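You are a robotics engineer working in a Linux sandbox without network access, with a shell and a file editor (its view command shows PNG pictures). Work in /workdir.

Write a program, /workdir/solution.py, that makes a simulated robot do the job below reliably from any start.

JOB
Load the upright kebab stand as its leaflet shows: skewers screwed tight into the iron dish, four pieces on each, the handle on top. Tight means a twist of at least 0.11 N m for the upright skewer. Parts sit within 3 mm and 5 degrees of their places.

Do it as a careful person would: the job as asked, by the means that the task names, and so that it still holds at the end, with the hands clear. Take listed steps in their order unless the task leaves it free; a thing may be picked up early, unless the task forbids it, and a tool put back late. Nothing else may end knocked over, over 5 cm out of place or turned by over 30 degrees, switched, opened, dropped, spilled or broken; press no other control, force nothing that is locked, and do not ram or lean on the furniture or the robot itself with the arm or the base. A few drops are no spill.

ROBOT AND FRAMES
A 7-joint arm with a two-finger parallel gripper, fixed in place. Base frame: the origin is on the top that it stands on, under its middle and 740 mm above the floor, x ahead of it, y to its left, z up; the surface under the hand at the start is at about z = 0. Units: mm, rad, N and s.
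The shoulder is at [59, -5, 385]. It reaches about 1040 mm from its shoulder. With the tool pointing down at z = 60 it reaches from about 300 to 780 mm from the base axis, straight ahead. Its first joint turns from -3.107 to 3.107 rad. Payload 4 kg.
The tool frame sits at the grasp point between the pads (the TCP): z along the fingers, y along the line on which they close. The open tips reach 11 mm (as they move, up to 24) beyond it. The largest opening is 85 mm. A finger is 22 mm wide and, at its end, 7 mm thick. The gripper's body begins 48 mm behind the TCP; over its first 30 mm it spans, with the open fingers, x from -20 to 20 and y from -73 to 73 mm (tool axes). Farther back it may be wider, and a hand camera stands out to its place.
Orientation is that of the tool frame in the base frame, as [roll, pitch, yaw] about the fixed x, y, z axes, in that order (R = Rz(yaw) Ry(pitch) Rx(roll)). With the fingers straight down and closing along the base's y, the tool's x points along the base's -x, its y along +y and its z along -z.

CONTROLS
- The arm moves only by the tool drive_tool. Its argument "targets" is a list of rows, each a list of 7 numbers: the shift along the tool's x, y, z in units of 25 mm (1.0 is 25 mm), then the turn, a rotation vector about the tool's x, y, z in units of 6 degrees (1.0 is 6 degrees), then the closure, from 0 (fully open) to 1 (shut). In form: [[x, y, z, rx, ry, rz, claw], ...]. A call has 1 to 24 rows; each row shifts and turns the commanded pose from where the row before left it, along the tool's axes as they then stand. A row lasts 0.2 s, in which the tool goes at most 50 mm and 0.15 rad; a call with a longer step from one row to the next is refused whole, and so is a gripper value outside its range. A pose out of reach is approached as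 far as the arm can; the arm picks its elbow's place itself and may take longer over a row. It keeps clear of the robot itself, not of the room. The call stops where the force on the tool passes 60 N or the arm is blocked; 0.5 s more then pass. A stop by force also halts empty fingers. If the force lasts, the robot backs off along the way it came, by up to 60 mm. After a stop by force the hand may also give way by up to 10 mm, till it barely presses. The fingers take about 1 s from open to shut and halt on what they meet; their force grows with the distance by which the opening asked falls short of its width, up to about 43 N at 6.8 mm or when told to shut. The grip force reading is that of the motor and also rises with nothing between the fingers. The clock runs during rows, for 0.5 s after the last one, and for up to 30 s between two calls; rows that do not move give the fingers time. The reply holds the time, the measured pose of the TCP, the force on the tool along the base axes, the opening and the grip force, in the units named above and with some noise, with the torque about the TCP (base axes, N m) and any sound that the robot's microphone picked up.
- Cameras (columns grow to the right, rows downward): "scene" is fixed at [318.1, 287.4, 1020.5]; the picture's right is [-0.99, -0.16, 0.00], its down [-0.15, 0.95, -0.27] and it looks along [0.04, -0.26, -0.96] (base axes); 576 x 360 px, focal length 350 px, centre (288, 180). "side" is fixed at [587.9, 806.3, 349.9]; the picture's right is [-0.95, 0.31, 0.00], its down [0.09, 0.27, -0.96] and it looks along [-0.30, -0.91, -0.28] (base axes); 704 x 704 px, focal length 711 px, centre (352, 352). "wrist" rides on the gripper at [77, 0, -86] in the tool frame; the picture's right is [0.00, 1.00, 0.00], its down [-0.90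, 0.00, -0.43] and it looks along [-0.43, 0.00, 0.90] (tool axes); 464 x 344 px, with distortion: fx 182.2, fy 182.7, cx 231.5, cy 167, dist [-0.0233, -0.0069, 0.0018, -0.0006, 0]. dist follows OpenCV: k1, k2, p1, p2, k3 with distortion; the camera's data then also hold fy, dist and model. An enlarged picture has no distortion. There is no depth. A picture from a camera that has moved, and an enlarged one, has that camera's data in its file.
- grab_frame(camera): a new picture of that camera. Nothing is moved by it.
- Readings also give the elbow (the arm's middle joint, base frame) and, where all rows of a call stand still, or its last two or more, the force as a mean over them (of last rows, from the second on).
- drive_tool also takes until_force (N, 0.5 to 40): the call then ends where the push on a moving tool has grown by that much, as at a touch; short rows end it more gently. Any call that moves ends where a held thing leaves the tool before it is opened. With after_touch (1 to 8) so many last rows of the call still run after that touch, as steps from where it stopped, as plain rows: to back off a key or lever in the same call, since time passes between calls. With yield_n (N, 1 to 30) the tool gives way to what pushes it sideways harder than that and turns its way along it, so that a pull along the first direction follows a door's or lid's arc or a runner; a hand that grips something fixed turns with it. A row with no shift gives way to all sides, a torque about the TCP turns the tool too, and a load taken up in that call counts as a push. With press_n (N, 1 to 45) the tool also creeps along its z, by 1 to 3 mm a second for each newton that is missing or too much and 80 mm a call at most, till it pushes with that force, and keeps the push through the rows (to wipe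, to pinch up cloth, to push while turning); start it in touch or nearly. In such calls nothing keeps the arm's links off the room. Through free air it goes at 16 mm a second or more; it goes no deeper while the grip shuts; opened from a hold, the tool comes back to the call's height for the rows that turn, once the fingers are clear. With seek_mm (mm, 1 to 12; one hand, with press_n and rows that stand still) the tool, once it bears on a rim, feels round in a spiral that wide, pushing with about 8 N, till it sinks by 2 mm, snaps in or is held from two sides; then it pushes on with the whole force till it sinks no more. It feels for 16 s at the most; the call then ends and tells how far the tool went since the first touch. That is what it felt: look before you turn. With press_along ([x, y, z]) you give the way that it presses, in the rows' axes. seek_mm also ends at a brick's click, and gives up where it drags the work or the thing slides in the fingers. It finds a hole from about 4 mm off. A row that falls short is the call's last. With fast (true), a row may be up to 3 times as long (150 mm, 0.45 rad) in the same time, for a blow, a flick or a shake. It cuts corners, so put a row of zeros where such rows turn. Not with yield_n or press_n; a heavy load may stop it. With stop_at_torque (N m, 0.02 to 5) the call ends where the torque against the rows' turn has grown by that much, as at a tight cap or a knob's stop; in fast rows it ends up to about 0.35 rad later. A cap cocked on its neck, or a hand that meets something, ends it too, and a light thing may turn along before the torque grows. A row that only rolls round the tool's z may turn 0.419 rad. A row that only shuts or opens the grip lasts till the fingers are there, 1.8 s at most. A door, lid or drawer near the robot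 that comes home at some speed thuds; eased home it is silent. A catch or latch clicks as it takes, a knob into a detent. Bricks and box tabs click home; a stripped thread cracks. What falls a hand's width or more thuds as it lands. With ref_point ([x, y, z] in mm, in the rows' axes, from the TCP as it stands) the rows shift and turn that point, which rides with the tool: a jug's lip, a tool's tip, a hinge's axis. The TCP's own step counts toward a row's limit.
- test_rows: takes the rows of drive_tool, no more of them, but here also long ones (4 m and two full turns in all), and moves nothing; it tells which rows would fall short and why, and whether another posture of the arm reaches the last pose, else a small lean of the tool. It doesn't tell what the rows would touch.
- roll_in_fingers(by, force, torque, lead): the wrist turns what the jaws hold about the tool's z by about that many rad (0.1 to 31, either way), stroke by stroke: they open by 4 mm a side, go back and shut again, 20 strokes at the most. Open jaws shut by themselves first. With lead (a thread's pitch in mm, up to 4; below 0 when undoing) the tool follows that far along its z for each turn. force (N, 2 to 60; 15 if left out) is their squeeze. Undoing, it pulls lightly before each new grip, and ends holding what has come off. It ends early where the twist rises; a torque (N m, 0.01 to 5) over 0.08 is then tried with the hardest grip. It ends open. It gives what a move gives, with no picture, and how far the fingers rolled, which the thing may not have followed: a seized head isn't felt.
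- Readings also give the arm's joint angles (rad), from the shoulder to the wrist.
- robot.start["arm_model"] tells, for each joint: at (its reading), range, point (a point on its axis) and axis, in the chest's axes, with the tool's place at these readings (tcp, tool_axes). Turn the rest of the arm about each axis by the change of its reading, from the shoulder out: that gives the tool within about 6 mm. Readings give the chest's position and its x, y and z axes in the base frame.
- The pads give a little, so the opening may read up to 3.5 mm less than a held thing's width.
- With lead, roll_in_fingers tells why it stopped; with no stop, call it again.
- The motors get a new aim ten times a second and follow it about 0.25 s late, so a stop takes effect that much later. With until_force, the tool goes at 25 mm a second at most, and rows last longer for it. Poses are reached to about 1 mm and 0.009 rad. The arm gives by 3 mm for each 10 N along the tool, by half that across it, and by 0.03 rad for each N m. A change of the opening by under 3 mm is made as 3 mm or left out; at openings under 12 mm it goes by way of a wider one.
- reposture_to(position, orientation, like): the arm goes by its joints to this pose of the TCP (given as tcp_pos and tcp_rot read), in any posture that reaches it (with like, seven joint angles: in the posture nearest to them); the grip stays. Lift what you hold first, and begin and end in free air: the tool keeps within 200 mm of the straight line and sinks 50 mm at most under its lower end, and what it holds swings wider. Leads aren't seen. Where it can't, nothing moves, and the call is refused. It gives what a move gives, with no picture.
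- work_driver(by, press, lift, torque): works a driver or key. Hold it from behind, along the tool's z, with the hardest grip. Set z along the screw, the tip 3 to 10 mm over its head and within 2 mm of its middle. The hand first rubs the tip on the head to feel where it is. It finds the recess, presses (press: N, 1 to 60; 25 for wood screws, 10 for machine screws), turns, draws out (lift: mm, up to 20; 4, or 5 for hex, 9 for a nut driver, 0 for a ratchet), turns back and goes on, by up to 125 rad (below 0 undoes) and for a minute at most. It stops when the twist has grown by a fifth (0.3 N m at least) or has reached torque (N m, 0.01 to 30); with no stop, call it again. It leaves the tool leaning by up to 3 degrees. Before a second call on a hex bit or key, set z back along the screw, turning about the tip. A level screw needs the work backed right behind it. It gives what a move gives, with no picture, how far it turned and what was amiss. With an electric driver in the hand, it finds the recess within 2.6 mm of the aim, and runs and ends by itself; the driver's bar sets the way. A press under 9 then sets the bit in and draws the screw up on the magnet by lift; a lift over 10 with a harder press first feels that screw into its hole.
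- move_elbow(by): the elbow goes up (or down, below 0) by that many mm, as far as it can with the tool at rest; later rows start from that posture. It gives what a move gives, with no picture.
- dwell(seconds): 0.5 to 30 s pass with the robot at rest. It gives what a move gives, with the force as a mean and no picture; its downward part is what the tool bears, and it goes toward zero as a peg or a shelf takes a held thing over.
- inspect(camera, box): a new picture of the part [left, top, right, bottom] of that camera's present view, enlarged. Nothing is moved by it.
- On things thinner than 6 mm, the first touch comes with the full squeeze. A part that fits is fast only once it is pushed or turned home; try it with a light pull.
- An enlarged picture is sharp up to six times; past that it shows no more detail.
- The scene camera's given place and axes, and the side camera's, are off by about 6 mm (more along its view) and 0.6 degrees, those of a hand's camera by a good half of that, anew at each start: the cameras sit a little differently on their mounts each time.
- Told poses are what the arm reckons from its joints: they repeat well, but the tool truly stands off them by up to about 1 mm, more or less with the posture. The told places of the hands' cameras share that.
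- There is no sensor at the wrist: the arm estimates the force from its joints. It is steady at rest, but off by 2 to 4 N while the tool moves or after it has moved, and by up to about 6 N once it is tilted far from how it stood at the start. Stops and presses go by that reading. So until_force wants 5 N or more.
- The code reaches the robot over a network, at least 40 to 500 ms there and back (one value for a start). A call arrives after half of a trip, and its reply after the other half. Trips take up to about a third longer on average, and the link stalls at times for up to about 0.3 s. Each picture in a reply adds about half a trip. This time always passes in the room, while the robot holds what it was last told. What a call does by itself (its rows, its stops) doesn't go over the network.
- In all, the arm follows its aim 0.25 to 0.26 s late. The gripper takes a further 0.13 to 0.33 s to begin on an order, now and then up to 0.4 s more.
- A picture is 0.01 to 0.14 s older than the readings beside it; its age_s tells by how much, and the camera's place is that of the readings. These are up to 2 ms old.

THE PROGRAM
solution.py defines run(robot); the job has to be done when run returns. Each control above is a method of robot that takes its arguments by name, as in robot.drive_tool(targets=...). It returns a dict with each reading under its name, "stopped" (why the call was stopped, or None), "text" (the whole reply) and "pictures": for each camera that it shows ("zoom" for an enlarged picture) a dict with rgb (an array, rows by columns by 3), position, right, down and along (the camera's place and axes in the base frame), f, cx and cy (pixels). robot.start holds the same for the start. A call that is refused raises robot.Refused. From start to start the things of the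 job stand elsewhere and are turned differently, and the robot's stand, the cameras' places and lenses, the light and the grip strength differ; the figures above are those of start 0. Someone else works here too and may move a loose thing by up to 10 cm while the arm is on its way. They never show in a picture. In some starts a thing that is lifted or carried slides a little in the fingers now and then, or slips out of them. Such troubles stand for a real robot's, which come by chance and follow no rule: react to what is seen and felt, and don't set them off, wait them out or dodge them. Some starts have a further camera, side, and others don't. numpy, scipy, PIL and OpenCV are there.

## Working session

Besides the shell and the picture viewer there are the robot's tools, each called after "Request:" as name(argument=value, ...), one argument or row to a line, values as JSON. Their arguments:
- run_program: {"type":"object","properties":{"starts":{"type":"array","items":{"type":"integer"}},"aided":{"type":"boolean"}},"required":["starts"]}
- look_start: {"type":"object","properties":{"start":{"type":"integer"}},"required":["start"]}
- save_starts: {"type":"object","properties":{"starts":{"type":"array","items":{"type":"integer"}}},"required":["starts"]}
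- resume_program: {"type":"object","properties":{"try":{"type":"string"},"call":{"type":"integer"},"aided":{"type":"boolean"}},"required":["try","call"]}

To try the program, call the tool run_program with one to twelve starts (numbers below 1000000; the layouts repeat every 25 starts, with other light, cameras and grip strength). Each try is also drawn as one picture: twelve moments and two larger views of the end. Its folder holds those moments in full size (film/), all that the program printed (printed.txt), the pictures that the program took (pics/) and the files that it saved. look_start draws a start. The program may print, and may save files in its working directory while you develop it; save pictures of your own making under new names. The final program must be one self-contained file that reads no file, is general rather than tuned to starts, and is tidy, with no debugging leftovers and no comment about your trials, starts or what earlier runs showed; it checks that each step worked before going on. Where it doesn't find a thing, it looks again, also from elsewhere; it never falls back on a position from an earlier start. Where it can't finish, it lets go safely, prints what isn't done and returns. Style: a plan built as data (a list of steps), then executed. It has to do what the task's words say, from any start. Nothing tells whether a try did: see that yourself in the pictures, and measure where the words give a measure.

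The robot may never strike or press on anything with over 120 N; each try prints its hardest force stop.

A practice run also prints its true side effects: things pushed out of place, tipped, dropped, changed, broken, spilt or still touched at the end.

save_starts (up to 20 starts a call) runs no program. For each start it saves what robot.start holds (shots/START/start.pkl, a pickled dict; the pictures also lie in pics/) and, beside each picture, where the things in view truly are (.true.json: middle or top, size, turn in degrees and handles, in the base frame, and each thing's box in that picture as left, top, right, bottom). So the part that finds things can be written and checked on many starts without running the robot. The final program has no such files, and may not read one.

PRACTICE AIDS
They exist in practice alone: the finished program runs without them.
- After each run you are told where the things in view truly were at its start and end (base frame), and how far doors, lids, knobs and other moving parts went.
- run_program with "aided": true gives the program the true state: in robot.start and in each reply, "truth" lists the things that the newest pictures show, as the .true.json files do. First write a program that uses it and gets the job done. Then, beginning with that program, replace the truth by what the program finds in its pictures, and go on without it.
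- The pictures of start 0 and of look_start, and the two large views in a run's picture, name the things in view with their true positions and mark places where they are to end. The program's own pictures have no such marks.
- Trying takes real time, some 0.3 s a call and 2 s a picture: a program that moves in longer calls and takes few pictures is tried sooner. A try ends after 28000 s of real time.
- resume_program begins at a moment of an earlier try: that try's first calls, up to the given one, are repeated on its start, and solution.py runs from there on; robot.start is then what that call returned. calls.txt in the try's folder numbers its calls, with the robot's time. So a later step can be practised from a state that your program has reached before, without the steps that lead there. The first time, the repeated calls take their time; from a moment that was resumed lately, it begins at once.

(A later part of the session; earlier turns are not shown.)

```bash
cd /workdir && cat src/s9a_hands.py src/s9c_plan.py
```

```text
# --------------------------------------------------------------------------
# Gripping and carrying
# --------------------------------------------------------------------------

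LEANS = (0, 6, 12, 18, 24, 30, 36, 42, 48, 54)
TOUCH = 7.0


class Hold:
    """How a part is gripped: at which height on its axis, how far the fingers may pass that, and the openings."""

    def __init__(self, part, turn=0.0, play=6.0):
        self.turn = turn
        if part.kind:
            self.height, self.room = 0.0, part.underside - 3.5
            self.width = 2 * part.half[0 if abs(np.sin(turn)) > 0.7 else 1]
            self.shut, self.open = self.width - 2.0, self.width + 2 * play
        else:
            self.height, self.room, self.width = ((20.0, 9.5, KNOB_WIDTH) if part.name == "handle"
                                                  else (SKEWER_LENGTH - 30, 16.0, ROD_WIDTH))
            self.shut, self.open = 0.0, self.width + 3 * play

    def grasp(self, lean, shy=0.0):
        """The tool's pose in the part's frame; `shy` holds the fingers back."""
        beyond = (self.room - PAD_HALF_WIDTH * abs(np.sin(lean))) / np.cos(lean)
        return hand_at(UP * self.height, hand_axes(self.turn, lean), tip_depth(self.width) - beyond + shy)


class Move:
    """A chosen way to take a part and the poses to which it is then to go."""

    def __init__(self, cost, part, hold, grasp, poses):
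        self.cost, self.part, self.hold, self.grasp, self.poses = cost, part, hold, grasp, poses


def backed(pose, by):
    return pose.shifted(-pose.axis * by)


def steepness(pose):
    """The cost of a leaning hand; it is higher where the camera hangs low."""
    lean = angle_between(pose.axis, -UP) / DEG
    return lean * (0.6 if pose.R[2, 0] < 0 else 0.5) + 4 * max(lean - 45, 0)


class Hands:
    """Picks parts up, carries them and puts them down."""

    def __init__(self, arm, world, eyes):
        self.arm, self.world, self.eyes = arm, world, eyes
        self.part = self.hold = self.in_hand = None
        self.shunned = []

    def strain(self, poses, opening, solids, least=1.5):
        """The cost of having the hand at these poses: infinite if it cannot be, high where it went wrong before."""
        if not all(reachable(pose) for pose in poses):
            return np.inf
        gap = clearance(poses, self.arm.balls(opening, np.zeros((0, 4))), solids).min()
        if gap < least:
            return np.inf
        spans = [norm(wrist_of(pose) - SHOULDER) for pose in poses]
        cost = 3 * max(5 - gap, 0) + 0.3 * max(WRIST_REACH[0] + 20 - min(spans), max(spans) - WRIST_REACH[1] + 20, 0)
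        cost += 0.3 * max(abs(twist_of(poses[0])) / DEG - 135, 0)
        for bad in self.shunned:
            if norm(bad.p - poses[-1].p) < 25 and abs(bad.R[:, 1] @ poses[-1].R[:, 1]) > 0.9:
                cost += 40 if angle_between(bad.axis, poses[-1].axis) > 9 * DEG else 80
        return cost

    def choose(self, part, places, original=None, liking=lambda turn: 0.0):
        """The best move of the part to one of the places, or None. A place is a cost and the part's poses there."""
        solids = self.world.solids(but=original or part)
        options = []
        for turn, lean in itertools.product(range(0, 360, 15 if part.round else 90), {*LEANS, *np.negative(LEANS)}):
            grasp = Hold(part, turn * DEG).grasp(lean * DEG)
            cost = steepness(part.pose @ grasp) + steepness(places[0][1][0] @ grasp) + liking(turn)
            options.append((cost + 0.02 * abs(twist_of(part.pose @ grasp)) / DEG, turn * DEG, lean * DEG))
        best, limit = None, 300.0
        for cost, turn, lean in sorted(options):
            if cost >= limit:
                break
            for shy, play in itertools.product((0, 2, 4, 7, 10), (6.0, 3.0)):
                hold = Hold(part, turn, play)
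                grasp = hold.grasp(lean, shy)
                pose = part.pose @ grasp
                taking = max(self.strain([backed(pose, 45), backed(pose, 20), pose], hold.open, solids),
                             self.strain([pose.raised(30), pose], hold.width, solids)) + 4 * shy + 2 * (6 - play)
                if taking < np.inf or not reachable(pose):
                    break
            for extra, poses in places:
                if cost + taking + extra < limit:
                    total = cost + taking + extra + self.strain([pose @ grasp for pose in poses], hold.open, solids)
                    if total < limit:
                        best, limit = Move(total, part, hold, grasp, poses), total
        note("choose", [], part.name, best and (round(best.cost), round(angle_between(best.grasp.axis, -UP) / DEG * np.sign(-best.grasp.R[2, 0])), best.hold.open).__repr__(), (WORLD(self.world), ))  # dev
        return best

    def go(self, pose, then):
        """Travels to the pose from which the others are to be reached; they are shunned if that cannot be."""
        try:
            self.arm.travel(pose, then=then)
        except Unreachable:
            self.shunned.append(then[-1])
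            raise

    def approach(self, pose, within=1.2):
        """Comes in along the fingers, feeling for anything in the way."""
        arm = self.arm
        start = backed(pose, min(32.0, norm(pose.p - arm.pose.p)))
        if norm(start.p - arm.pose.p) > 1.5:
            arm.line(start)
        if self.feel(pose, 4.0) and norm(pose.p - arm.pose.p) > 2.0:
            note("blocked", [], pose.local(arm.pose.p), arm.force)  # dev
            self.shunned.append(pose)
            arm.line(start)
            raise Trouble("something is in the way of the fingers")
        arm.settle(pose, within=within)

    def feel(self, goal, step, force=TOUCH):
        """Moves until the goal or a touch, and tells whether it touched. A touch counts once it is felt twice."""
        arm, last = self.arm, None
        for _ in range(4):
            if not arm.line(goal, step, until_force=force):
                return False
            note("felt", [], arm.reply["stopped"][:60], norm(goal.p - arm.pose.p))  # dev
            if norm(goal.p - arm.pose.p) < 1.2 or last is not None and norm(arm.pose.p - last) < 1.2:
                break
            last = arm.pose.p
        return True

    def take(self, move, original=None):
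        """Grips the part."""
        arm, part, hold = self.arm, move.part, move.hold
        pose = part.pose @ move.grasp
        arm.grip(hold.open)
        self.go(backed(pose, 32), [pose])
        self.approach(pose)
        seen = arm.pose.inverse() @ part.pose
        arm.grip(hold.shut)
        self.world.loose.remove(original or part)
        self.part, self.hold = part, hold
        note("take", [], part.name, arm.opening, arm.reply["grasp_force"], pose.local(arm.pose.p))  # dev
        if not self.holding():
            self.world.loose.append(Part(part.name, part.pose, 6.0))
            self.let_go()
            arm.line(backed(arm.pose, 40))
            raise Trouble(f"the {part.name} is not between the fingers")
        middle = seen(UP * hold.height)
        self.carry(seen.turned(swing(seen.axis, seen.axis * [1, 0, 1]), middle).shifted(middle * [0, -1, 0]))

    def lift(self):
        if self.arm.line(self.arm.pose.raised(30), 8.0) or not self.holding():
            raise Trouble(f"the {self.part.name} did not come up")

    def carry(self, in_hand):
        self.in_hand, self.arm.load = in_hand, self.part.balls(in_hand)

    def holding(self):
        least = max(self.hold.shut + 0.5, self.hold.width - 3.6) if self.part else np.inf
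        return least <= self.arm.opening <= self.hold.width + 3.0 if self.part else False

    def held_pose(self):
        return self.arm.pose @ self.in_hand

    def for_part(self, pose):
        """The tool's pose that has the held part at this one."""
        return pose @ self.in_hand.inverse()

    def bring(self, poses):
        """Carries the part to the first of these poses."""
        self.go(self.for_part(poses[0]), [self.for_part(pose) for pose in poses[1:]])
        if not self.holding():
            raise Trouble(f"the {self.part.name} slipped out")

    def place(self, pose, within=1.2):
        """Moves the part straight to the pose, with its underside true."""
        self.arm.line(self.for_part(pose), 15.0)
        self.arm.settle(self.for_part(pose), self.in_hand(-UP * self.part.underside), within)

    def let_go(self):
        self.arm.grip(self.hold.open)
        self.part = self.in_hand = self.arm.load = None

    def spots(self, part, near):
        """Free places on the slate where the part could stand upright."""
        return [(3.0 * rank, [pose.raised(30), pose]) for rank, spot in enumerate(self.world.free_spots(near)[:6])
                for pose in (Pose(spot + UP * part.underside, spin(turn * DEG)) for turn in range(0, 360, 30))]

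    def set_down(self, poses=None):
        """Stands the held part on the slate and leaves it there."""
        arm, part = self.arm, self.part
        if poses is None:
            solids, grasp = self.world.solids(), self.in_hand.inverse()
            poses = min(self.spots(part, arm.pose.p), key=lambda place: place[0] + self.strain(
                [pose @ grasp for pose in place[1]], self.hold.open, solids, 0.5))[1]
        self.bring(poses)
        self.place(poses[-1].raised(12))
        self.feel(self.for_part(poses[-1].raised(1.0)), 1.5, 5.0)
        self.let_go()
        self.world.loose.append(Part(part.name, poses[-1], 3.0))
        arm.line(backed(arm.pose, 45))
        return self.world.loose[-1]

    def move_to_slate(self, piece):
        """Stands a measured piece on a free spot, upright if it can; gives it as it is then, or None."""
        guises = [(0, piece)]
        if piece.pose.tilt > 50 * DEG:
            guises += [(30, piece.flipped()), (150, piece.as_it_lies())]
        best = (np.inf, None)
        for cost, guise in guises:
            move = self.choose(guise, self.spots(guise, piece.pose.p), piece) if cost + 45 < best[0] else None
            if move and cost + move.cost < best[0]:
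                best = (cost + move.cost, move)
        if best[1] is None:
            return None
        self.take(best[1], piece)
        self.lift()
        return self.set_down(best[1].poses)

    def swing_round(self, pose, centre, angle, opening, solids, least):
        """The poses of the hand round the upright through the centre, as far toward the angle as it can go."""
        path = [pose]
        for turn in np.arange(1, abs(angle) // (4 * DEG) + 1) * 4 * DEG * np.sign(angle):
            pose = path[0].turned(spin(turn), centre)
            if not reachable(pose) or abs(posture(pose)[6]) > 2.7 and abs(posture(pose)[6]) > abs(posture(path[-1])[6]):
                break
            path.append(pose)
        gaps = clearance(path, self.arm.balls(opening, np.zeros((0, 4))), solids)
        return path[1:int(np.argmax(np.append(gaps, -1) < least))]

    def sweep(self, centre, angle, solids, lead=0.0):
        """Turns the hand about the upright through the centre, sinking by the lead; tells how far it turned."""
        arm = self.arm
        start = arm.pose
        path = self.swing_round(start, centre, angle, arm.opening, solids, 3.0)
        path = [pose.raised(-lead * (k + 1) * 4 / 360) for k, pose in enumerate(path)]
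        while path and not arm.can_follow(path):
            path = path[:-4]
        if not path:
            return 0.0
        turned = len(path) * 4 * DEG
        if angle_between(start.axis, -UP) < 0.015 and norm((start.p - centre)[:2]) < 0.8:
            stopped = arm.roll(-np.sign(angle) * turned, lead * turned / (2 * np.pi))
        else:
            stopped = arm.follow(path)
        if stopped:
            raise Trouble(f"the hand was stopped in its turn ({stopped})")
        return turned


# --------------------------------------------------------------------------
# The plan
# --------------------------------------------------------------------------

ATTEMPTS = 6

PLAN = [
    ("find the dish, the leaflet, the rack and the slate", Job.survey, ()),
    ("calibrate the hand camera on the dish", Job.calibrate, ()),
    ("map the loose parts", Job.chart, ()),
    *((words.format(number + 1), action, (number,)) for number in range(3) for words, action in (
        ("stand skewer {} on its stud", Job.stand_skewer),
        ("run skewer {} down its thread", Job.wind),
        ("tighten skewer {}", Job.tighten))),
    *((f"thread the {name} piece on skewer {number + 1}", Job.thread, (name, number))
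      for name in ("orange", "onion", "green", "paneer") for number in range(3)),
    ("put the handle on", Job.fit_handle, ()),
    ("see that the handle is down", Job.check_handle, ()),
    ("take the hand away", Job.withdraw, ()),
]


def attempt(job, robot, words, action, arguments):
    """Tries a step until it has worked; tells whether it did."""
    for _ in range(ATTEMPTS):
        note("STEP", [], words, job.arm.reply["t"])  # dev
        try:
            action(job, *arguments)
            return True
        except (Trouble, robot.Refused) as trouble:
            print(f"{words}: {trouble}")
            note("TROUBLE", [], str(trouble))  # dev
            if STRICT: raise  # dev
        try:
            job.recover()
        except (Trouble, robot.Refused) as trouble:
            print(f"clearing up: {trouble}")
    return False


def run(robot):
    job = Job(robot)
    for index, step in enumerate(PLAN):
        if not attempt(job, robot, *step):
            print("Not done: " + "; ".join(words for words, _, _ in PLAN[index:]))
            return
    print("The kebab stand is loaded.")
```

```bash
cd /workdir && cat src/s9b_job.py
```

```text
# --------------------------------------------------------------------------
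# The steps of the job
# --------------------------------------------------------------------------

THREAD_TURNS = 4.0
TIGHT = 0.17
NUT_STEP = 6 * DEG
TIP = BOSS_TOP + SKEWER_LENGTH
LEDGE = BOSS_TOP + ROD_TOP


def ring(radius, count, phase=0.0):
    return [heading(phase + k * 2 * np.pi / count) * radius for k in range(count)]


class Job:
    """Each step checks its own result, raises Trouble if that is lacking, and can then be tried again."""

    def __init__(self, robot):
        self.world = World()
        self.arm = Arm(robot, self.world.solids)
        self.eyes = Eyes(robot, self.arm, self.world)
        self.hands = Hands(self.arm, self.world, self.eyes)
        self.posts = []
        self.wound = {}

    def survey(self):
        self.eyes.survey()

    def calibrate(self):
        self.eyes.calibrate()

    def chart(self):
        """Also settles the order of the studs: the one that is hardest to get round comes first."""
        self.eyes.chart()
        reaches = [norm((self.world.dish(at) - SHOULDER)[:2]) for at in POSTS]
        self.posts = sorted(range(len(POSTS)), key=lambda k: -abs(reaches[k] - 450))

    def on_post(self, k, height, turn=0.0):
        """A pose on the axis of a stud, with x pointing away from the dish's middle."""
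        return self.world.dish @ Pose(POSTS[k] + UP * height, spin(bearing(POSTS[k]) + turn))

    def over(self, target, k, height):
        """The target, moved onto the stud's axis as it was last measured."""
        return Pose(self.on_post(k, height).p, target.R)

    # Skewers

    def stand_skewer(self, number):
        """Sets a skewer on its stud and starts the thread."""
        world, arm, hands, k = self.world, self.arm, self.hands, self.posts[number]
        part = self.eyes.skewer()
        places = [(0.0, [self.on_post(k, STUD_TOP + 50, turn), self.on_post(k, BOSS_TOP, turn - 70 * DEG),
                         self.on_post(k, BOSS_TOP, turn - 35 * DEG), self.on_post(k, BOSS_TOP, turn)])
                  for turn in np.arange(0, 360, 20) * DEG]
        move = hands.choose(part, places)
        if move is None:
            part.snags += 1
            raise Trouble("no way to grip the skewer")
        poses = move.poses
        hands.take(move)
        hands.lift()
        hands.bring([poses[0], poses[-1], poses[1]])
        self.eyes.stand()
        view = self.eyes.cameras.close(hands.held_pose()([[0, 0, 0], [0, 0, ROD_TOP]]), 18)
        pose, support = fit(SKEWER, hands.held_pose(), [view], spread(0.7, 0.5, 0.4, 0.01), 8)
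        note("held skewer", [view], support, hands.held_pose().local(pose.p), angle_between(pose.axis, hands.held_pose().axis) / DEG)  # dev
        if support < 0.35:
            raise Trouble("the skewer has shifted in the fingers")
        hands.carry(arm.pose.inverse() @ pose)
        for offset in [0 * UP, *ring(1.3, 6, arm.pose.yaw), *ring(2.6, 10)]:
            hands.place(self.over(poses[0], k, STUD_TOP + 2.5).shifted(offset), 0.5)
            touched = hands.feel(hands.for_part(self.over(poses[0], k, BOSS_TOP - 1).shifted(offset)), 1.5, 8.0)
            foot = world.dish.local(hands.held_pose().p)[2]
            note("stud", [], offset, touched, foot, arm.force)  # dev
            if not touched or foot < STUD_TOP - 3.2:
                break
            arm.line(arm.pose.raised(4), 4.0)
        else:
            raise Trouble("the skewer does not find its stud")
        if not touched:
            raise Trouble("the skewer met no stud")
        turned = hands.sweep(hands.held_pose().p, -2 * np.pi, world.solids(), PITCH)
        hands.let_go()
        world.stacks[k].append(Part("skewer", Pose(POSTS[k] + UP * (BOSS_TOP + 2))))
        self.wound[k] = turned
        note("stood", [], turned / DEG)  # dev

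    def wind(self, number):
        """Runs the skewer down its thread by the rod, until the rod slips in the fingers."""
        world, arm, hands, k = self.world, self.arm, self.hands, self.posts[number]
        skewer = world.stacks[k][0]
        hold, lean = self.best_stroke(k)
        grasp = hold.grasp(lean)
        pose = self.on_post(k, skewer.pose.p[2]) @ grasp
        arm.grip(hold.open)
        hands.go(pose.raised(60), [pose])
        self.eyes.stand()
        pose = self.on_post(k, skewer.pose.p[2]) @ grasp
        arm.line(pose.raised(45))
        if hands.feel(pose, 5.0):
            raise Trouble("the fingers do not get round the skewer")
        centre, solids, pinched = self.on_post(k, 0).p, world.solids(but=skewer), grasp.local(UP * hold.height)
        for _ in range(30):
            left = THREAD_TURNS * 2 * np.pi - self.wound[k]
            if left < 30 * DEG:
                break
            hands.sweep(centre, left, solids)
            arm.settle(hand_at(at_height(centre, arm.pose(pinched)[2]), hand_axes(arm.pose.yaw, lean), pinched[2]),
                       pinched, 0.6)
            arm.grip(hold.shut)
            if not ROD_WIDTH - 3.6 < arm.opening < ROD_WIDTH + 3:
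                raise Trouble("the skewer is not between the fingers")
            force = arm.force  # dev
            turned = hands.sweep(centre, -left, solids, PITCH)
            self.wound[k] += turned
            note("stroke", [], turned / DEG, lean / DEG, force, arm.force, arm.joints[[2, 4, 6]])  # dev
            arm.grip(hold.open)
        else:
            raise Trouble("there is no room to turn the skewer")
        arm.line(arm.pose.raised(60))
        skewer.pose = Pose(POSTS[k] + UP * BOSS_TOP)

    def best_stroke(self, k):
        """A hold on this skewer, and the lean that allows long strokes round it."""
        skewer = self.world.stacks[k][0]
        solids, centre = self.world.solids(but=skewer), self.on_post(k, 0).p
        best = (0.0, None, None)
        for lean in np.array([0, 6, -6, 12, -12, 18, -18, 26, -26]) * DEG:
            if 5.4 * (1 - abs(lean)) <= best[0]:
                break
            for hold in (Hold(skewer, turn * DEG) for turn in range(0, 360, 45)):
                pose = self.on_post(k, BOSS_TOP) @ hold.grasp(lean)
                if self.hands.strain([pose.raised(60), pose], hold.open, solids, 4.0) < 30:
                    arc = 4 * DEG * sum(len(self.hands.swing_round(pose, centre, way, hold.open, solids, 4.0))
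                                        for way in (-2 * np.pi, 2 * np.pi))
                    merit = arc * (1 - abs(lean)) - 0.02 * abs(twist_of(pose) - twist_of(self.arm.pose))
                    best = max(best, (merit, hold, lean), key=lambda stroke: stroke[0])
        if best[1] is None:
            raise Unreachable("there is no room to turn the skewer")
        return best[1:]

    def tighten(self, number):
        """Turns the knurled nut a little at a time, until it holds the twist or begins to turn the heavy dish."""
        world, arm, hands, k = self.world, self.arm, self.hands, self.posts[number]
        opening = NUT_WIDTH + 10.5
        lean, azimuth, arc = self.best_pinch(k, opening)

        def pinch(turned):
            return hand_at(self.on_post(k, BOSS_TOP + NUT_HEIGHT / 2).p, hand_axes(azimuth - turned, lean), 13.5)

        arm.grip(opening)
        hands.go(backed(pinch(0), 70), [pinch(arc), pinch(0)])
        self.eyes.stand()
        hands.approach(pinch(0), 0.6)
        turned, tight, yaws = 0.0, False, [world.dish.yaw]
        while not tight and len(yaws) < 20:
            if turned + NUT_STEP > arc:
                arm.follow([pinch(angle) for angle in np.linspace(turned, 0, 8)])
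                turned = 0.0
            arm.grip(0.0)
            if not NUT_WIDTH - 3.6 < arm.opening < NUT_WIDTH + 3:
                raise Trouble("the nut is not between the fingers")
            arm.follow([pinch(turned + share * NUT_STEP) for share in (0.5, 1.0)], 2.0)
            turned += NUT_STEP
            held = self.twist_about(k)
            arm.grip(opening)
            twist = held - self.twist_about(k)
            self.eyes.stand()
            yaws.append(world.dish.yaw)
            tight = twist >= TIGHT or wrap(yaws[-2] - yaws[-1]) > 1.5 * DEG and wrap(yaws[0] - yaws[-1]) > 2 * DEG
            note("pinch", [], lean / DEG, arc / DEG, len(yaws) - 1, twist, wrap(yaws[-1] - yaws[0]) / DEG, TRUTH(self, "dish"))  # dev
        arm.line(backed(arm.pose, 70))
        if not tight:
            self.wound[k] -= 3 * np.pi
            self.wind(number)
            raise Trouble("the skewer is not tight yet")

    def twist_about(self, k):
        arm = self.arm
        return arm.torque[2] + np.cross(arm.pose.p - self.on_post(k, 0).p, arm.force)[2] / 1000

    def best_pinch(self, k, opening):
        """The lean and turn at which the fingers get round the nut, and how far they can turn it from there."""
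        solids, nut = self.world.solids(), self.on_post(k, BOSS_TOP + NUT_HEIGHT / 2).p
        best = (np.inf, None, None, None)
        for (cost, lean), turn in itertools.product(((0, 37), (5, 33), (10, 42), (20, -45), (25, -50), (25, -40)),
                                                    np.arange(0, 360, 8) * DEG):
            pose = hand_at(nut, hand_axes(turn, lean * DEG), 13.5)
            if cost < best[0]:
                cost += self.hands.strain([backed(pose, 70), backed(pose, 35), pose], opening, solids, 1.0)
            if cost < best[0]:
                path = self.hands.swing_round(pose, nut, -41 * DEG, opening, solids, 1.0)
                if len(path) >= 3:
                    cost += 4 * (10 - len(path)) + self.hands.strain([backed(path[-1], 70), backed(path[-1], 35)], opening, solids)
                    best = min(best, (cost, lean * DEG, turn, len(path) * 4 * DEG), key=lambda choice: choice[0])
        if best[1] is None:
            raise Unreachable("the fingers cannot get round the nut")
        return best[1:]

    # Pieces

    def threading(self, name, k):
        """A move that takes a piece of this kind onto the skewer.

        A piece that leans, lies on its side or is hard to get at is stood on the slate first.
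        """
        world, eyes, hands = self.world, self.eyes, self.hands
        kind = KINDS[name]
        heights = TIP + kind.height / 2 + 40, max(world.seat(name, k).p[2] + 1, LEDGE - 12)
        places = [(0.0 if turn % 90 == 0 else 150.0 if kind.square else 3.0,
                   [self.on_post(k, height, turn * DEG) for height in heights])
                  for turn in sorted(range(0, 360, 15), key=lambda turn: turn % 90)]
        piece, moved = eyes.piece(name), False
        for _ in range(5):
            move = hands.choose(piece, places) if piece.pose.tilt < DEG else None
            if move and (move.cost < 150 or moved):
                return move
            stood = hands.move_to_slate(piece)
            if stood is None:
                piece.snags += 1
                self.make_room(piece)
            moved = stood is not None and eyes.measure_piece(stood)
            piece = stood if moved else eyes.piece(name)
        raise Trouble(f"no way to grip the {name} piece")

    def make_room(self, piece):
        """Moves the nearest other piece away from this one."""
        near = [other for other in self.world.loose
                if other.kind and other is not piece and norm(other.pose.p - piece.pose.p) < 90]
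        for other in sorted(near, key=lambda other: norm(other.pose.p - piece.pose.p)):
            if self.eyes.measure_piece(other) and self.hands.move_to_slate(other):
                return

    def thread(self, name, number):
        world, arm, eyes, hands, k = self.world, self.arm, self.eyes, self.hands, self.posts[number]
        move = self.threading(name, k)
        part, poses = move.part, move.poses
        seat, over, past = world.seat(name, k).p[2], TIP + part.underside, poses[-1].p[2] - world.dish.p[2]
        hands.take(move)
        before = eyes.cameras.close(hands.held_pose().p, 40), arm.pose
        hands.lift()
        hands.bring(poses)
        view = eyes.stand_view(hands.held_pose()(balls_in_box(-part.half, part.half)[:, :3]))
        eyes.stand(view)
        shift, alike = hole_shift(before, (view, arm.pose), hands.in_hand @ Pose(UP * part.underside))
        note("slip", [before[0], view], name, shift, alike, ((hands.in_hand.p, hands.in_hand.R), ))  # dev
        if norm(shift) > 2.5 or alike < 0.55:
            raise Trouble(f"the {name} piece has shifted in the fingers")
        for offset in [0 * UP, *ring(1.5, 4, arm.pose.yaw)]:
            hands.place(self.over(poses[0], k, over + 5 if not norm(offset) else LEDGE + part.underside + 3).shifted(offset), 0.8)
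            touched = hands.feel(hands.for_part(self.over(poses[0], k, past).shifted(offset)), 3.0, 6.0)
            height = world.dish.local(hands.held_pose().p)[2]
            note("thread", [], offset, touched, height - part.underside, arm.force, arm.opening)  # dev
            if not hands.holding():
                raise Trouble(f"the {name} piece slipped out")
            if height - part.underside < LEDGE - 4:
                break
            if height > over - 6:
                raise Trouble(f"the {name} piece missed the skewer")
        else:
            raise Trouble(f"the {name} piece hangs on the skewer's shoulder")
        heights = np.arange(height, seat + 0.5, -1.0)
        if len(heights) > 2:
            path = [arm.pose.raised(z - height) for z in heights]
            gaps = clearance(path, arm.balls(hands.hold.open, np.zeros((0, 4))), world.solids())
            clear = [gap > 2.0 and reachable(pose) for gap, pose in zip(gaps, path)] + [False]
            hands.feel(path[max(clear.index(False) - 1, 0)], 4.0, 6.0)
        note("release", [], world.dish.local(hands.held_pose().p)[2] - seat)  # dev
        hands.let_go()
        arm.line(arm.pose.raised(max(TIP + 30 - arm.pose.p[2], 10)), 12.0)
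        if not eyes.sits_on(name, k):
            raise Trouble(f"the {name} piece is not in its place")
        part.pose = world.seat(name, k)
        world.stacks[k].append(part)

    # The handle

    def fit_handle(self):
        world, arm, hands = self.world, self.arm, self.hands
        part = self.eyes.handle()
        places = [(0.0, [world.dish @ Pose(UP * height, spin(turn * DEG)) for height in (TIP + 30, LEDGE)])
                  for turn in (0, 120, 240)]
        move = hands.choose(part, places, liking=lambda turn: 0.2 * abs(turn % 120 - 60))
        if move is None:
            raise Trouble("no way to grip the handle")
        turn = round(wrap(move.poses[0].yaw - world.dish.yaw) / (120 * DEG)) * 120 * DEG
        hands.take(move)
        hands.lift()
        hands.bring(move.poses)
        for _ in range(3):
            view = self.eyes.cameras.close(np.vstack([hands.held_pose()(POSTS), world.dish(np.add(POSTS, UP * TIP)),
                                                      world.dish(np.add(POSTS, UP * LEDGE))]), 14)
            self.eyes.stand()
            pose, support = fit(HANDLE, hands.held_pose(), [view], spread(1.5, 1.5, 2, 2), 8)
            note("held handle", [view], support, hands.held_pose().local(pose.p), rotvec(hands.held_pose().R.T @ pose.R) / DEG)  # dev
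            if support < 0.35:
                raise Trouble("the handle has shifted in the fingers")
            hands.carry(arm.pose.inverse() @ pose)
            hands.place(world.dish @ Pose(UP * (TIP + 3), spin(turn)), 0.5)
            touched = hands.feel(hands.for_part(world.dish @ Pose(UP * (LEDGE + 0.3), spin(turn))), 1.5, 9.0)
            height = world.dish.local(hands.held_pose().p)[2]
            note("pins", [], touched, height, arm.force)  # dev
            if height < TIP - 8:
                break
            hands.place(world.dish @ Pose(UP * (TIP + 30), spin(turn)))
        else:
            raise Trouble("the handle's eyes do not find the skewers")
        hands.let_go()
        part.pose = Pose(UP * LEDGE, spin(turn))
        world.handle = part
        arm.line(backed(arm.pose, 50))

    def check_handle(self):
        world = self.world
        seat = world.dish @ world.handle.pose
        views = [self.eyes.cameras.close(seat.p, 70) for _ in self.eyes.looks(seat.p + UP * 16, 80, (-60, 60))]
        pose, support = fit(HANDLE, seat, views, spread(2, 4, 3, 2), 12)
        note("handle on", views, support, seat.local(pose.p), pose.tilt / DEG)  # dev
        if support < 0.35 or abs(pose.p[2] - seat.p[2]) > 2 or pose.tilt > 2.5 * DEG:
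            raise Trouble("the handle is not down on the skewers")

    def withdraw(self):
        arm = self.arm
        arm.line(arm.lifted(arm.pose, 300))

    def recover(self):
        """Gets the hand empty and into free air after a failed attempt."""
        arm, hands = self.arm, self.hands
        if hands.holding():
            arm.line(arm.lifted(arm.pose, min(arm.pose.p[2] + 110, 260)), 10.0)
            hands.set_down()
            return
        if hands.part:
            hands.let_go()
        arm.line(arm.lifted(arm.pose, 200), 15.0)
```

```bash
cd /workdir && cat src/s7_parts.py src/s8_eyes.py
```

```text
# --------------------------------------------------------------------------
# The parts, and what is known of where they are
# --------------------------------------------------------------------------

POSTS = [heading(k * 120 * DEG) * 47.0 for k in range(3)]
DISH_RADIUS, DISH_FLOOR, BOSS_TOP, STUD_TOP = 85.8, 7.2, 18.0, 27.4
NUT_WIDTH, NUT_HEIGHT, ROD_WIDTH, ROD_TOP, SKEWER_LENGTH = 27.5, 16.0, 7.0, 113.4, 132.0
KNOB_WIDTH, HANDLE_HEIGHT, EYE_HEIGHT = 26.0, 32.0, 7.8
PITCH = 1.0

DISH_RIM = Turned([(80, 0), (DISH_RADIUS, 17)], [(DISH_RADIUS, 17), (82, 17), (76, DISH_FLOOR)], bore=80.5)
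BOSS = Turned([(10.9, DISH_FLOOR), (10.9, 17.9)], [(10.9, 17.9)], [(DISH_FLOOR, 17.9)])
STUD = Turned([(2.1, 17.9), (2.1, STUD_TOP)], [(1.95, STUD_TOP)], [(17.9, STUD_TOP)])
SKEWER = [
    Turned([(13.7, 0), (13.7, 15.8)], [(13.05, 15.8)]),
    Turned([(3.5, 15.8), (3.5, ROD_TOP), (2, ROD_TOP + 0.01), (2, 130.2), (0, SKEWER_LENGTH)],
           [(3.24, ROD_TOP), (2, 130.2)], [(15.8, ROD_TOP), (ROD_TOP + 0.1, 130.2)]),
]
HANDLE = [
    Turned([(11, 0), (11, 9), (13, 12), (13, 27), (10, HANDLE_HEIGHT)]),
    *(Turned([(8.03, 0), (8.03, EYE_HEIGHT)], [(8.03, EYE_HEIGHT), (2.34, EYE_HEIGHT)], bore=2.1, at=at)
      for at in POSTS),
    *(Ridge(*Pose(R=spin(bearing(at)))([[16, y, 6.5], [37, y, 6.5]])) for at in POSTS for y in (-3.43, 3.43)),
]
SLATE_EDGES = [Ridge([*a, 10.7], [*b, 10.7]) for x, y in itertools.product((-133, 133), (-106.4, 106.4))
               for a, b in (([0, y], [0.94 * x, y]), ([x, 0], [x, 0.92 * y]))]


class Part:
    """A skewer, a piece or the handle. It is fitted along its z axis; `doubt` is how far its pose may be off."""

    def __init__(self, name, pose, doubt=0.0):
        self.name, self.pose, self.doubt = name, pose, doubt
        self.kind = KINDS.get(name)
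        self.half = np.array([self.kind.width, self.kind.width, self.kind.height]) / 2 if self.kind else None
        self.round = not (self.kind and self.kind.square)
        self.snags = 0

    @property
    def underside(self):
        return self.half[2] if self.kind else 0.0

    def flipped(self):
        return Part(self.name, self.pose @ Pose(R=rot([np.pi, 0, 0])))

    def as_it_lies(self):
        """This piece taken as a plain block that stands on whichever side is lowest."""
        level = unit(np.cross(UP, self.pose.axis))
        side = self.pose.R[:, :2] @ ([1, 0] if abs(self.pose.R[2, 0]) > abs(self.pose.R[2, 1]) else [0, 1])
        up = np.cross(self.pose.axis, level) if self.round else side * np.sign(side[2])
        block_ = Part(self.name, Pose(self.pose.p, np.column_stack([self.pose.axis, np.cross(up, self.pose.axis), up])))
        block_.half, block_.round = self.half[::-1], False
        return block_

    @property
    def middle(self):
        return self.pose([0, 0, {"skewer": SKEWER_LENGTH / 2, "handle": HANDLE_HEIGHT / 2}.get(self.name, 0)])

    def solids(self, frame=Pose()):
        pose, grow = frame @ self.pose, self.doubt
        if self.name == "skewer":
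            return [post(pose, NUT_WIDTH / 2, 0, NUT_HEIGHT, grow), post(pose, ROD_WIDTH / 2, 0, SKEWER_LENGTH, grow)]
        if self.name == "handle":
            return [post(pose, KNOB_WIDTH / 2, 0, HANDLE_HEIGHT, grow), post(pose, 55, 0, EYE_HEIGHT, grow)]
        if self.round or self.doubt > 2:
            return [post(pose, self.half[1], -self.half[2], self.half[2], grow)]
        return [block(pose, 2 - self.half, self.half - 2, grow + 2)]

    def balls(self, pose):
        """The part at this pose, as balls."""
        if self.name == "skewer":
            balls = np.vstack([balls_in_box([-14, -14, 0], [14, 14, NUT_HEIGHT]), balls_along(UP * 20, UP * 128, 4)])
        elif self.name == "handle":
            balls = np.vstack([balls_along(UP * 8, at + UP * 8, 8) for at in POSTS])
        else:
            balls = balls_in_box(-self.half, self.half)
        return np.column_stack([pose(balls[:, :3]), balls[:, 3]])


class World:
    """The map of the counter. Fitted parts have their poses in the dish's frame."""

    def __init__(self):
        self.dish = self.leaflet = self.rack = self.slate = self.lid = None
        self.loose = []
        self.stacks = [[] for _ in POSTS]
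        self.handle = None

    def fitted(self):
        return [part for stack in self.stacks for part in stack] + ([self.handle] if self.handle else [])

    def solids(self, but=None):
        """The obstacles. Until the leaflet is found, nothing below its height counts as clear."""
        solids = ROBOT_SOLIDS + [block(Pose(), [-2000, -2000, -100], [2000, 2000, 0 if self.leaflet else 280])]
        if not self.leaflet:
            return solids
        half = LEAFLET_WIDTH / 2
        solids += [
            block(leaflet_face(self.leaflet), [-half, 0, -150], [half, LEAFLET_HEIGHT, 0], 12),
            block(self.leaflet, [-2000, 185, 0], [2000, 400, 2000], 15),
            post(self.dish, DISH_RADIUS, 0, DISH_FLOOR),
            Solid("ring", self.dish.raised(8.5), [DISH_RADIUS - 4, 4, 8.5]),
            block(self.rack, -RACK_SIZE * [0.5, 0.5, 0], RACK_SIZE * [0.5, 0.5, 1]),
            block(self.slate, -SLATE_SIZE * [0.5, 0.5, 0], SLATE_SIZE * [0.5, 0.5, 1]),
        ]
        for at, stack in zip(POSTS, self.stacks):
            solids.append(post(self.dish @ Pose(at), 11, 0, BOSS_TOP if stack else STUD_TOP))
        if self.lid:
            solids += [post(self.lid, radius, 0, top) for radius, top in ((LID_RADIUS, 15), (95, 32), (25, 65))]
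        solids += [solid for part in self.fitted() if part is not but for solid in part.solids(self.dish)]
        return solids + [solid for part in self.loose if part is not but for solid in part.solids()]

    def floor(self, point):
        """The height of what a thing at this point stands on."""
        for pose, size in ((self.slate, SLATE_SIZE), (self.rack, RACK_SIZE)):
            if (np.abs(pose.local(point)[:2]) < size[:2] / 2).all():
                return size[2]
        return DISH_FLOOR if norm((point - self.dish.p)[:2]) < DISH_RADIUS else 0.0

    def stand_model(self):
        """The dish with all that is fitted to its studs."""
        model = [DISH_RIM]
        for at, stack in zip(POSTS, self.stacks):
            if not stack:
                model += [BOSS.moved(at), STUD.moved(at)]
            for part in stack:
                if part.kind:
                    radius = part.kind.width * 0.6
                    model.append(Turned([(radius, -part.underside), (radius, part.underside)], at=part.pose.p))
                else:
                    model += [body.moved(part.pose.p) for body in SKEWER]
        return model

    def seat(self, name, post_number):
        """Where the next piece on this skewer belongs, in the dish's frame: on the stack, a face to the middle."""
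        height = BOSS_TOP + NUT_HEIGHT + sum(part.kind.height for part in self.stacks[post_number][1:])
        at = POSTS[post_number]
        return Pose(at + UP * (height + KINDS[name].height / 2), spin(bearing(at)))

    def free_spots(self, near):
        """Places on the slate with room for the fingers round them, the nearest first."""
        grid = np.array(list(itertools.product(range(-100, 101, 25), range(-75, 76, 25))), float)
        spots = self.slate(flat(grid, SLATE_SIZE[2]))
        room = np.array([min([norm((part.pose.p - spot)[:2]) for part in self.loose] + [85.0]) for spot in spots])
        awkward = np.maximum(np.abs(np.linalg.norm((spots - SHOULDER)[:, :2], axis=1) - 470) - 110, 0)
        return spots[np.argsort(0.1 * np.linalg.norm(spots - near, axis=1) + 0.3 * awkward - room)]


# --------------------------------------------------------------------------
# Finding and measuring things
# --------------------------------------------------------------------------


def first(found):
    return next((thing for thing in found if thing is not None), None)


class Eyes:
    """Moves the hand camera about and keeps the map up to date."""

    def __init__(self, robot, arm, world):
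        self.arm, self.world = arm, world
        self.cameras = Cameras(robot, arm)
        self.overviews = []
        self.scene_mount, self.scene_tones, self.hand_tones = Pose(), None, None
        self.mirages = []

    def look(self, point, depth, twist):
        """Takes the hand to where its camera sees the point; the twist counts from the way out from the base."""
        out, solids, balls = bearing(point - SHOULDER), self.world.solids(), self.arm.balls()
        others = [solid for solid in solids if solid.distance(point) > 6]
        options = itertools.product((0, 25, 50, 90, 130), range(-50, 51, 10), (0, -20, 20, -45, 45))
        failures = 0
        for extra, lean, turn in sorted(options, key=lambda o: o[0] + 1.5 * abs(o[1]) + abs(o[2])):
            axes = rot(heading(out + np.pi / 2) * lean * DEG) @ hand_axes(out + twist + turn * DEG)
            pose = hand_at(point, axes, depth + extra)
            if not reachable(pose) or clearance([pose], balls, solids)[0] < 12:
                continue
            eye = pose(self.cameras.on_hand.p)
            sight = np.linspace(point + unit(eye - point) * 25, eye, 16)
            if min(solid.distance(sight).min() for solid in others) < 13:
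                continue
            try:
                return self.arm.travel(pose)
            except Unreachable:
                failures += 1
                if failures == 4:
                    break
        raise Unreachable("no place to look from")

    def looks(self, point, depth, twists):
        """Goes round these looks from the nearer end, leaving out those that cannot be had."""
        now = twist_of(self.arm.pose)
        near = [abs(twist_of(hand_at(point, hand_axes(bearing(point - SHOULDER) + t * DEG), depth)) - now)
                for t in (twists[0], twists[-1])]
        for twist in twists if near[0] <= near[1] else twists[::-1]:
            try:
                self.look(point, depth, twist * DEG)
            except Unreachable:
                continue
            yield twist

    # The layout

    def survey(self):
        """Looks from high up, here and there, until the dish, the leaflet, the rack and the slate are found."""
        middle = bearing(self.arm.pose.p - SHOULDER)
        views = [self.cameras.scene()]
        dish = spot_dish(views[0])
        if dish:
            middle = bearing(dish.p - SHOULDER)
        found = dict(leaflet=None, rack=None, slate=None)
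        done = 0
        for count, (turn, radius) in enumerate([(0, 400), (50, 400), (-50, 400), (-25, 560), (25, 560),
                                                (95, 400), (-95, 400), (140, 400), (-140, 400)], 1):
            way = middle + turn * DEG
            try:
                self.arm.travel(Pose(at_height(SHOULDER, 380) + heading(way) * radius, hand_axes(way, -15 * DEG)))
            except Unreachable:
                continue
            views += [self.cameras.wide(), self.cameras.scene()]
            dish = dish or first(spot_dish(view) for view in views[-2:])
            if dish:
                for name, spot in (("leaflet", spot_leaflet), ("rack", spot_rack), ("slate", spot_slate)):
                    found[name] = found[name] or first(spot(view, dish) for view in views[done:])
                done = len(views)
            if count >= 3 and all(found.values()):
                break
        else:
            raise Trouble("the dish, the leaflet, the rack or the slate is not in sight")
        self.overviews = views
        self.world.dish = dish
        vars(self.world).update(found)
        self.expect_skewers(15.0)

    def expect_skewers(self, doubt):
        places = self.world.rack([[k * RACK_PITCH, 0, RACK_SIZE[2]] for k in (-1, 0, 1)])
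        self.world.loose = [Part("skewer", Pose(place), doubt) for place in places]

    def calibrate(self):
        """Finds how the hand camera truly sits, from views of the empty dish all round."""
        world, views = self.world, []
        for depth, twists in ((240, (-45, 135)), (110, (-135, -45, 45, 135))):
            for _ in self.looks(world.dish.p + UP * 15, depth, twists):
                if not views:
                    world.dish = spot_dish(self.cameras.wide()) or world.dish
                views.append(self.cameras.close(world.dish.p + UP * 15, 104))
        if len(views) < 4:
            raise Trouble("too few views of the dish")
        model = world.stand_model()
        turned = [Pose(world.dish.p, spin(turn * DEG)) for turn in range(0, 120, 3)]
        starts = [search(model, turned, view, 16, 2.0) for view in views[-3:]]
        best = (0.0, None, None)
        for start in starts:
            for view in views:
                view.seat(Pose())
            pose, support = fit(model, start, views, spread(10, 1, 0.1, 5), 14, spread(4, 4, 0.5, 0.5))
            pose, support = fit(model, pose, views, spread(3, 1, 0.05, 2), 4, spread(2, 2, 0.3, 0.3))
            best = max(best, (support, pose, views[0].mount), key=lambda result: result[0])
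            if support > 0.7:
                break
        note("calibrate", views, best[0], best[1].p, best[1].yaw / DEG, best[2].p, rotvec(best[2].R) / DEG)  # dev
        if best[0] < 0.55:
            raise Trouble("the dish does not fit its pictures")
        world.dish, self.cameras.mount = Pose(best[1].p, spin(best[1].yaw)), best[2]
        self.hand_tones = np.nanmedian([counter_tones(view, world.dish) for view in views[:2]], 0)

    def chart(self):
        """Maps the rack, the slate, the lid and the pieces with the calibrated camera."""
        world = self.world
        for view in self.overviews:
            seen = None if view.blinds else spot_dish(view)
            if seen and norm(seen.p - world.dish.p) < 50:
                self.scene_tones = counter_tones(view, seen)
                self.scene_mount = Pose(at_height(world.dish.p - seen.p, 0) @ view.told.R)
                break
        for view in self.overviews:
            view.seat(self.cameras.mount if view.blinds else self.scene_mount)
        views = sorted(self.overviews, key=lambda view: not view.blinds)
        world.leaflet = first(spot_leaflet(view, world.dish) for view in views) or world.leaflet
        world.rack = first(spot_rack(view, world.dish) for view in views) or world.rack
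        world.slate = first(spot_slate(view, world.dish) for view in views) or world.slate
        self.expect_skewers(8.0)
        views = [self.cameras.wide() for _ in self.looks(world.slate.p, 300, (-90, 0, 90))]
        fits = [fit(SLATE_EDGES, search(SLATE_EDGES, [world.slate], view, 16, 2.0), views, spread(5, 0.1, 0.1, 2))
                for view in views]
        pose, support = max(fits, key=lambda result: result[1], default=(None, 0.0))
        if support > 0.3:
            world.slate = Pose(at_height(pose.p, 0), spin(pose.yaw))
        world.lid = first(spot_lid(view, world.slate, world.dish) for view in views + self.overviews)
        for view in views:
            self.notice(view, world.slate.p, 330)
        note("chart", views, support, world.lid and world.slate.local(world.lid.p), len(world.loose) - 3, [(p.name[:2], *p.pose.p[:2].round().astype(int).tolist()) for p in world.loose[3:]])  # dev

    def notice(self, view, centre, reach, names=KINDS, least=0.45):
        """Enters the pieces that a wide view shows into the map."""
        world = self.world
        base, doubt = (self.hand_tones, 4.0) if view.blinds else (self.scene_tones, 9.0)
        fitted = [(part.name, world.dish(part.pose.p)) for part in world.fitted()]
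        for name in names:
            for _, point in spot_blobs(view, base, name, at_height(centre, 22), reach) if base is not None else ():
                if _ < least:
                    break
                ray = unit(point - view.pose.p)
                level = world.floor(point) + 0.75 * KINDS[name].height
                point = at_height(point + ray * (level - point[2]) / ray[2], level - 0.25 * KINDS[name].height)
                behind = world.leaflet.local(point)
                if (any(norm(np.cross(place - point, ray)) < 22 for other, place in fitted if other == name)
                        or any(other == name and norm(place - point) < 15 for other, place in self.mirages)
                        or behind[1] > 0 and abs(behind[0]) < LEAFLET_WIDTH / 2):
                    continue
                known = first(part for part in world.loose if part.name == name and norm(part.pose.p - point) < 28)
                if known is None:
                    world.loose.append(Part(name, Pose(point), doubt))
                elif known.doubt >= doubt or norm(known.pose.p - point) > 2.5 * doubt:
                    known.pose, known.doubt = Pose(point), doubt

    def hunt(self, name):
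        """Looks over the counter for a piece of this kind, ever more widely."""
        world = self.world
        for least, centre, twists in ((0.4, world.slate.p, (-90, 0)), (0.3, world.dish.p, (-120, 0, 120)),
                                      (0.2, world.slate.p, (45, 135)), (0.15, world.dish.p, (-60, 60))):
            for _ in self.looks(centre, 300, twists):
                self.notice(self.cameras.wide(), centre, 450, [name], least)
                scene = self.cameras.scene()
                scene.seat(self.scene_mount)
                self.notice(scene, world.dish.p, 550, [name], max(least, 0.4))
                if any(part.name == name for part in world.loose):
                    return
        raise Trouble(f"no {name} piece is in sight")

    # The parts

    def piece(self, name):
        """Finds a loose piece of this kind and measures it."""
        world = self.world
        for _ in range(8):
            if not any(part.name == name for part in world.loose):
                self.hunt(name)
            part = min((part for part in world.loose if part.name == name), key=self.awkwardness)
            if self.measure_piece(part):
                return part
        raise Trouble(f"no {name} piece could be measured")

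    def awkwardness(self, part):
        """Low for a part that is well known and stands free."""
        gap = min([norm(other.pose.p - part.pose.p) for other in self.world.loose if other is not part] + [70])
        return 40 * part.snags + 3 * part.doubt - gap + 0.05 * norm(part.pose.p - self.world.slate.p)

    def measure_piece(self, part):
        world, sightings = self.world, []
        for _ in self.looks(part.pose.p, 65, (-120, 0, 120)):
            if not sightings:
                part.doubt = max(part.doubt, 4.0)
                self.notice(self.cameras.wide(), part.pose.p, 170)
            sightings.append(Sighting(self.cameras.close(part.pose.p, 36), part.kind, part.pose.p, self.hand_tones))
            if sightings[-1].area < 450:
                break
        seen = [sighting for sighting in sightings if sighting.area >= 450]
        pose, misfit, shown = piece_pose(part.kind, seen) if len(seen) >= 2 else (None, np.inf, 0.0)
        note("piece", [s.view for s in sightings], part.name, [round(s.area) for s in sightings], misfit, shown,  # dev
             pose and pose.p, pose and pose.tilt / DEG)  # dev
        if misfit > 0.8 or len(seen) < len(sightings):
            world.loose.remove(part)
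            if len(sightings) == 1:
                self.mirages.append((part.name, part.pose.p))
            return False
        if pose.axis @ (UP + 0.3 * unit(pose.p - world.slate.p)) < 0:
            pose = pose @ Pose(R=rot([np.pi, 0, 0]))
        if pose.tilt < 9.5 * DEG:
            pose = Pose(pose.p, swing(pose.axis, UP) @ pose.R)
        part.pose, part.doubt = pose, 0.0
        world.loose = [other for other in world.loose
                       if other is part or other.name != part.name or norm(other.pose.p - pose.p) > 30]
        return True

    def skewer(self):
        """Measures the loose skewer that is easiest to get at."""
        world = self.world
        for part in sorted((part for part in world.loose if part.name == "skewer"),
                           key=lambda part: 200 * part.snags + abs(norm((part.pose.p - SHOULDER)[:2]) - 450)):
            views, pose = [], part.pose
            for _ in self.looks(part.middle, 110, (-60, 0, 60)):
                views.append(self.cameras.close(pose([[0, 0, 5], [0, 0, 125]]), 22))
                if len(views) == 1:
                    pose = search(SKEWER, [pose], views[0], 22, 1.0)
            if len(views) < 2:
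                continue
            pose, support = fit(SKEWER, pose, views, spread(3, 1, 0.3, 0.01), 6)
            note("skewer", views, support, pose.p, pose.p - part.pose.p, pose.tilt / DEG)  # dev
            if support > 0.45:
                part.pose, part.doubt = pose, 0.0
                return part
        raise Trouble("no skewer could be measured")

    def handle(self):
        """Finds the handle by its wooden knob and measures it."""
        world = self.world
        tried = []
        known = [(1.0, part.middle) for part in world.loose if part.name == "handle"]
        world.loose = [part for part in world.loose if part.name != "handle"]
        for found in itertools.chain([known], self.knobs()):
            for _, point in found:
                if any(norm(point - place) < 25 for place in tried):
                    continue
                tried.append(point)
                point = at_height(point, world.floor(point))
                views = [self.cameras.close(point, 80) for _ in self.looks(point + UP * 16, 80, (-60, 0, 60))]
                if len(views) < 2:
                    continue
                turned = [Pose(point, spin(turn * DEG)) for turn in range(0, 120, 3)]
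                pose, support = max((fit(HANDLE, search(HANDLE, turned, view, 26, 2.0), views, spread(3, 1, 0.3, 3))
                                     for view in views), key=lambda result: result[1])
                note("handle", views, support, pose.p, pose.p - point, pose.tilt / DEG)  # dev
                if support > 0.4:
                    world.loose.append(Part("handle", pose))
                    return world.loose[-1]
        raise Trouble("the handle is not in sight")

    def knobs(self):
        """From one place after another, the brown patches that may be the handle's knob."""
        world = self.world
        beyond = world.rack.p + unit(world.rack.p - world.dish.p) * 80
        for centre, twists in ((beyond, (0, 90)), (world.dish.p, (-90, 90)), (world.slate.p, (-90, 90))):
            for _ in self.looks(centre, 280, twists):
                scene = self.cameras.scene()
                scene.seat(self.scene_mount)
                found = spot_blobs(self.cameras.wide(), self.hand_tones, "knob", at_height(centre, 25), 400, 13.0)
                if self.scene_tones is not None:
                    found += spot_blobs(scene, self.scene_tones, "knob", at_height(centre, 25), 400, 13.0)
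                found = [(score - norm(point - beyond) / 1500, point) for score, point in found
                         if score > 0.3 and norm(point - world.dish.p) > 110 and world.leaflet.local(point)[1] < 185]
                yield sorted(found, key=lambda blob: -blob[0])[:2]

    def stand(self, view=None):
        """Measures the dish with what is on it, from where the hand is."""
        world = self.world
        model = world.stand_model()
        view = view or self.stand_view()
        pose, support = fit(model, world.dish, [view], spread(2, 0.7, 0.05, 2), 6)
        if support < 0.5:
            turned = [Pose(world.dish.p, spin(world.dish.yaw + turn * DEG)) for turn in range(-12, 13, 2)]
            pose, support = max((pose, support), fit(model, search(model, turned, view, 16, 1.5), [view],
                                                     spread(2, 0.7, 0.05, 2), 6), key=lambda result: result[1])
        note("stand", [view], support, pose.p - world.dish.p, wrap(pose.yaw - world.dish.yaw) / DEG)  # dev
        if support < 0.35:
            raise Trouble("the stand is not where it was")
        world.dish = Pose(pose.p, spin(pose.yaw))

    def stand_view(self, also=()):
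        rim = flat(circle(DISH_RADIUS, 12)[0], 15)
        tips = [at + UP * (BOSS_TOP + SKEWER_LENGTH) for at, stack in zip(POSTS, self.world.stacks) if stack]
        return self.cameras.close(np.vstack([self.world.dish(np.vstack([rim, *tips])), *also]), 14)

    def sits_on(self, name, post_number):
        """Whether a piece of this kind shows at its seat on the skewer, from here or else from other sides."""
        seat = self.world.dish(self.world.seat(name, post_number).p)
        outward = (bearing(seat - self.world.dish.p) - bearing(seat - SHOULDER)) / DEG
        twists = sorted(wrap(outward + turn, 360) for turn in (-50, 0, 50))
        for _ in itertools.chain([None], self.looks(seat, TIP + 30 - seat[2], twists)):
            view = self.cameras.close(seat, 50)
            sighting = Sighting(view, KINDS[name], seat, self.hand_tones)
            if sighting.area > 400:
                moments = cv2.moments(sighting.hull)
                ray = view.rays(np.array([moments["m10"], moments["m01"]]) / moments["m00"])
                miss = norm(np.cross(seat - view.pose.p, ray))
                note("height", [view], name, miss, sighting.area)  # dev
                if miss < 6:
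                    return True
            note("no height", [view], name, sighting.area)  # dev
        return False
```

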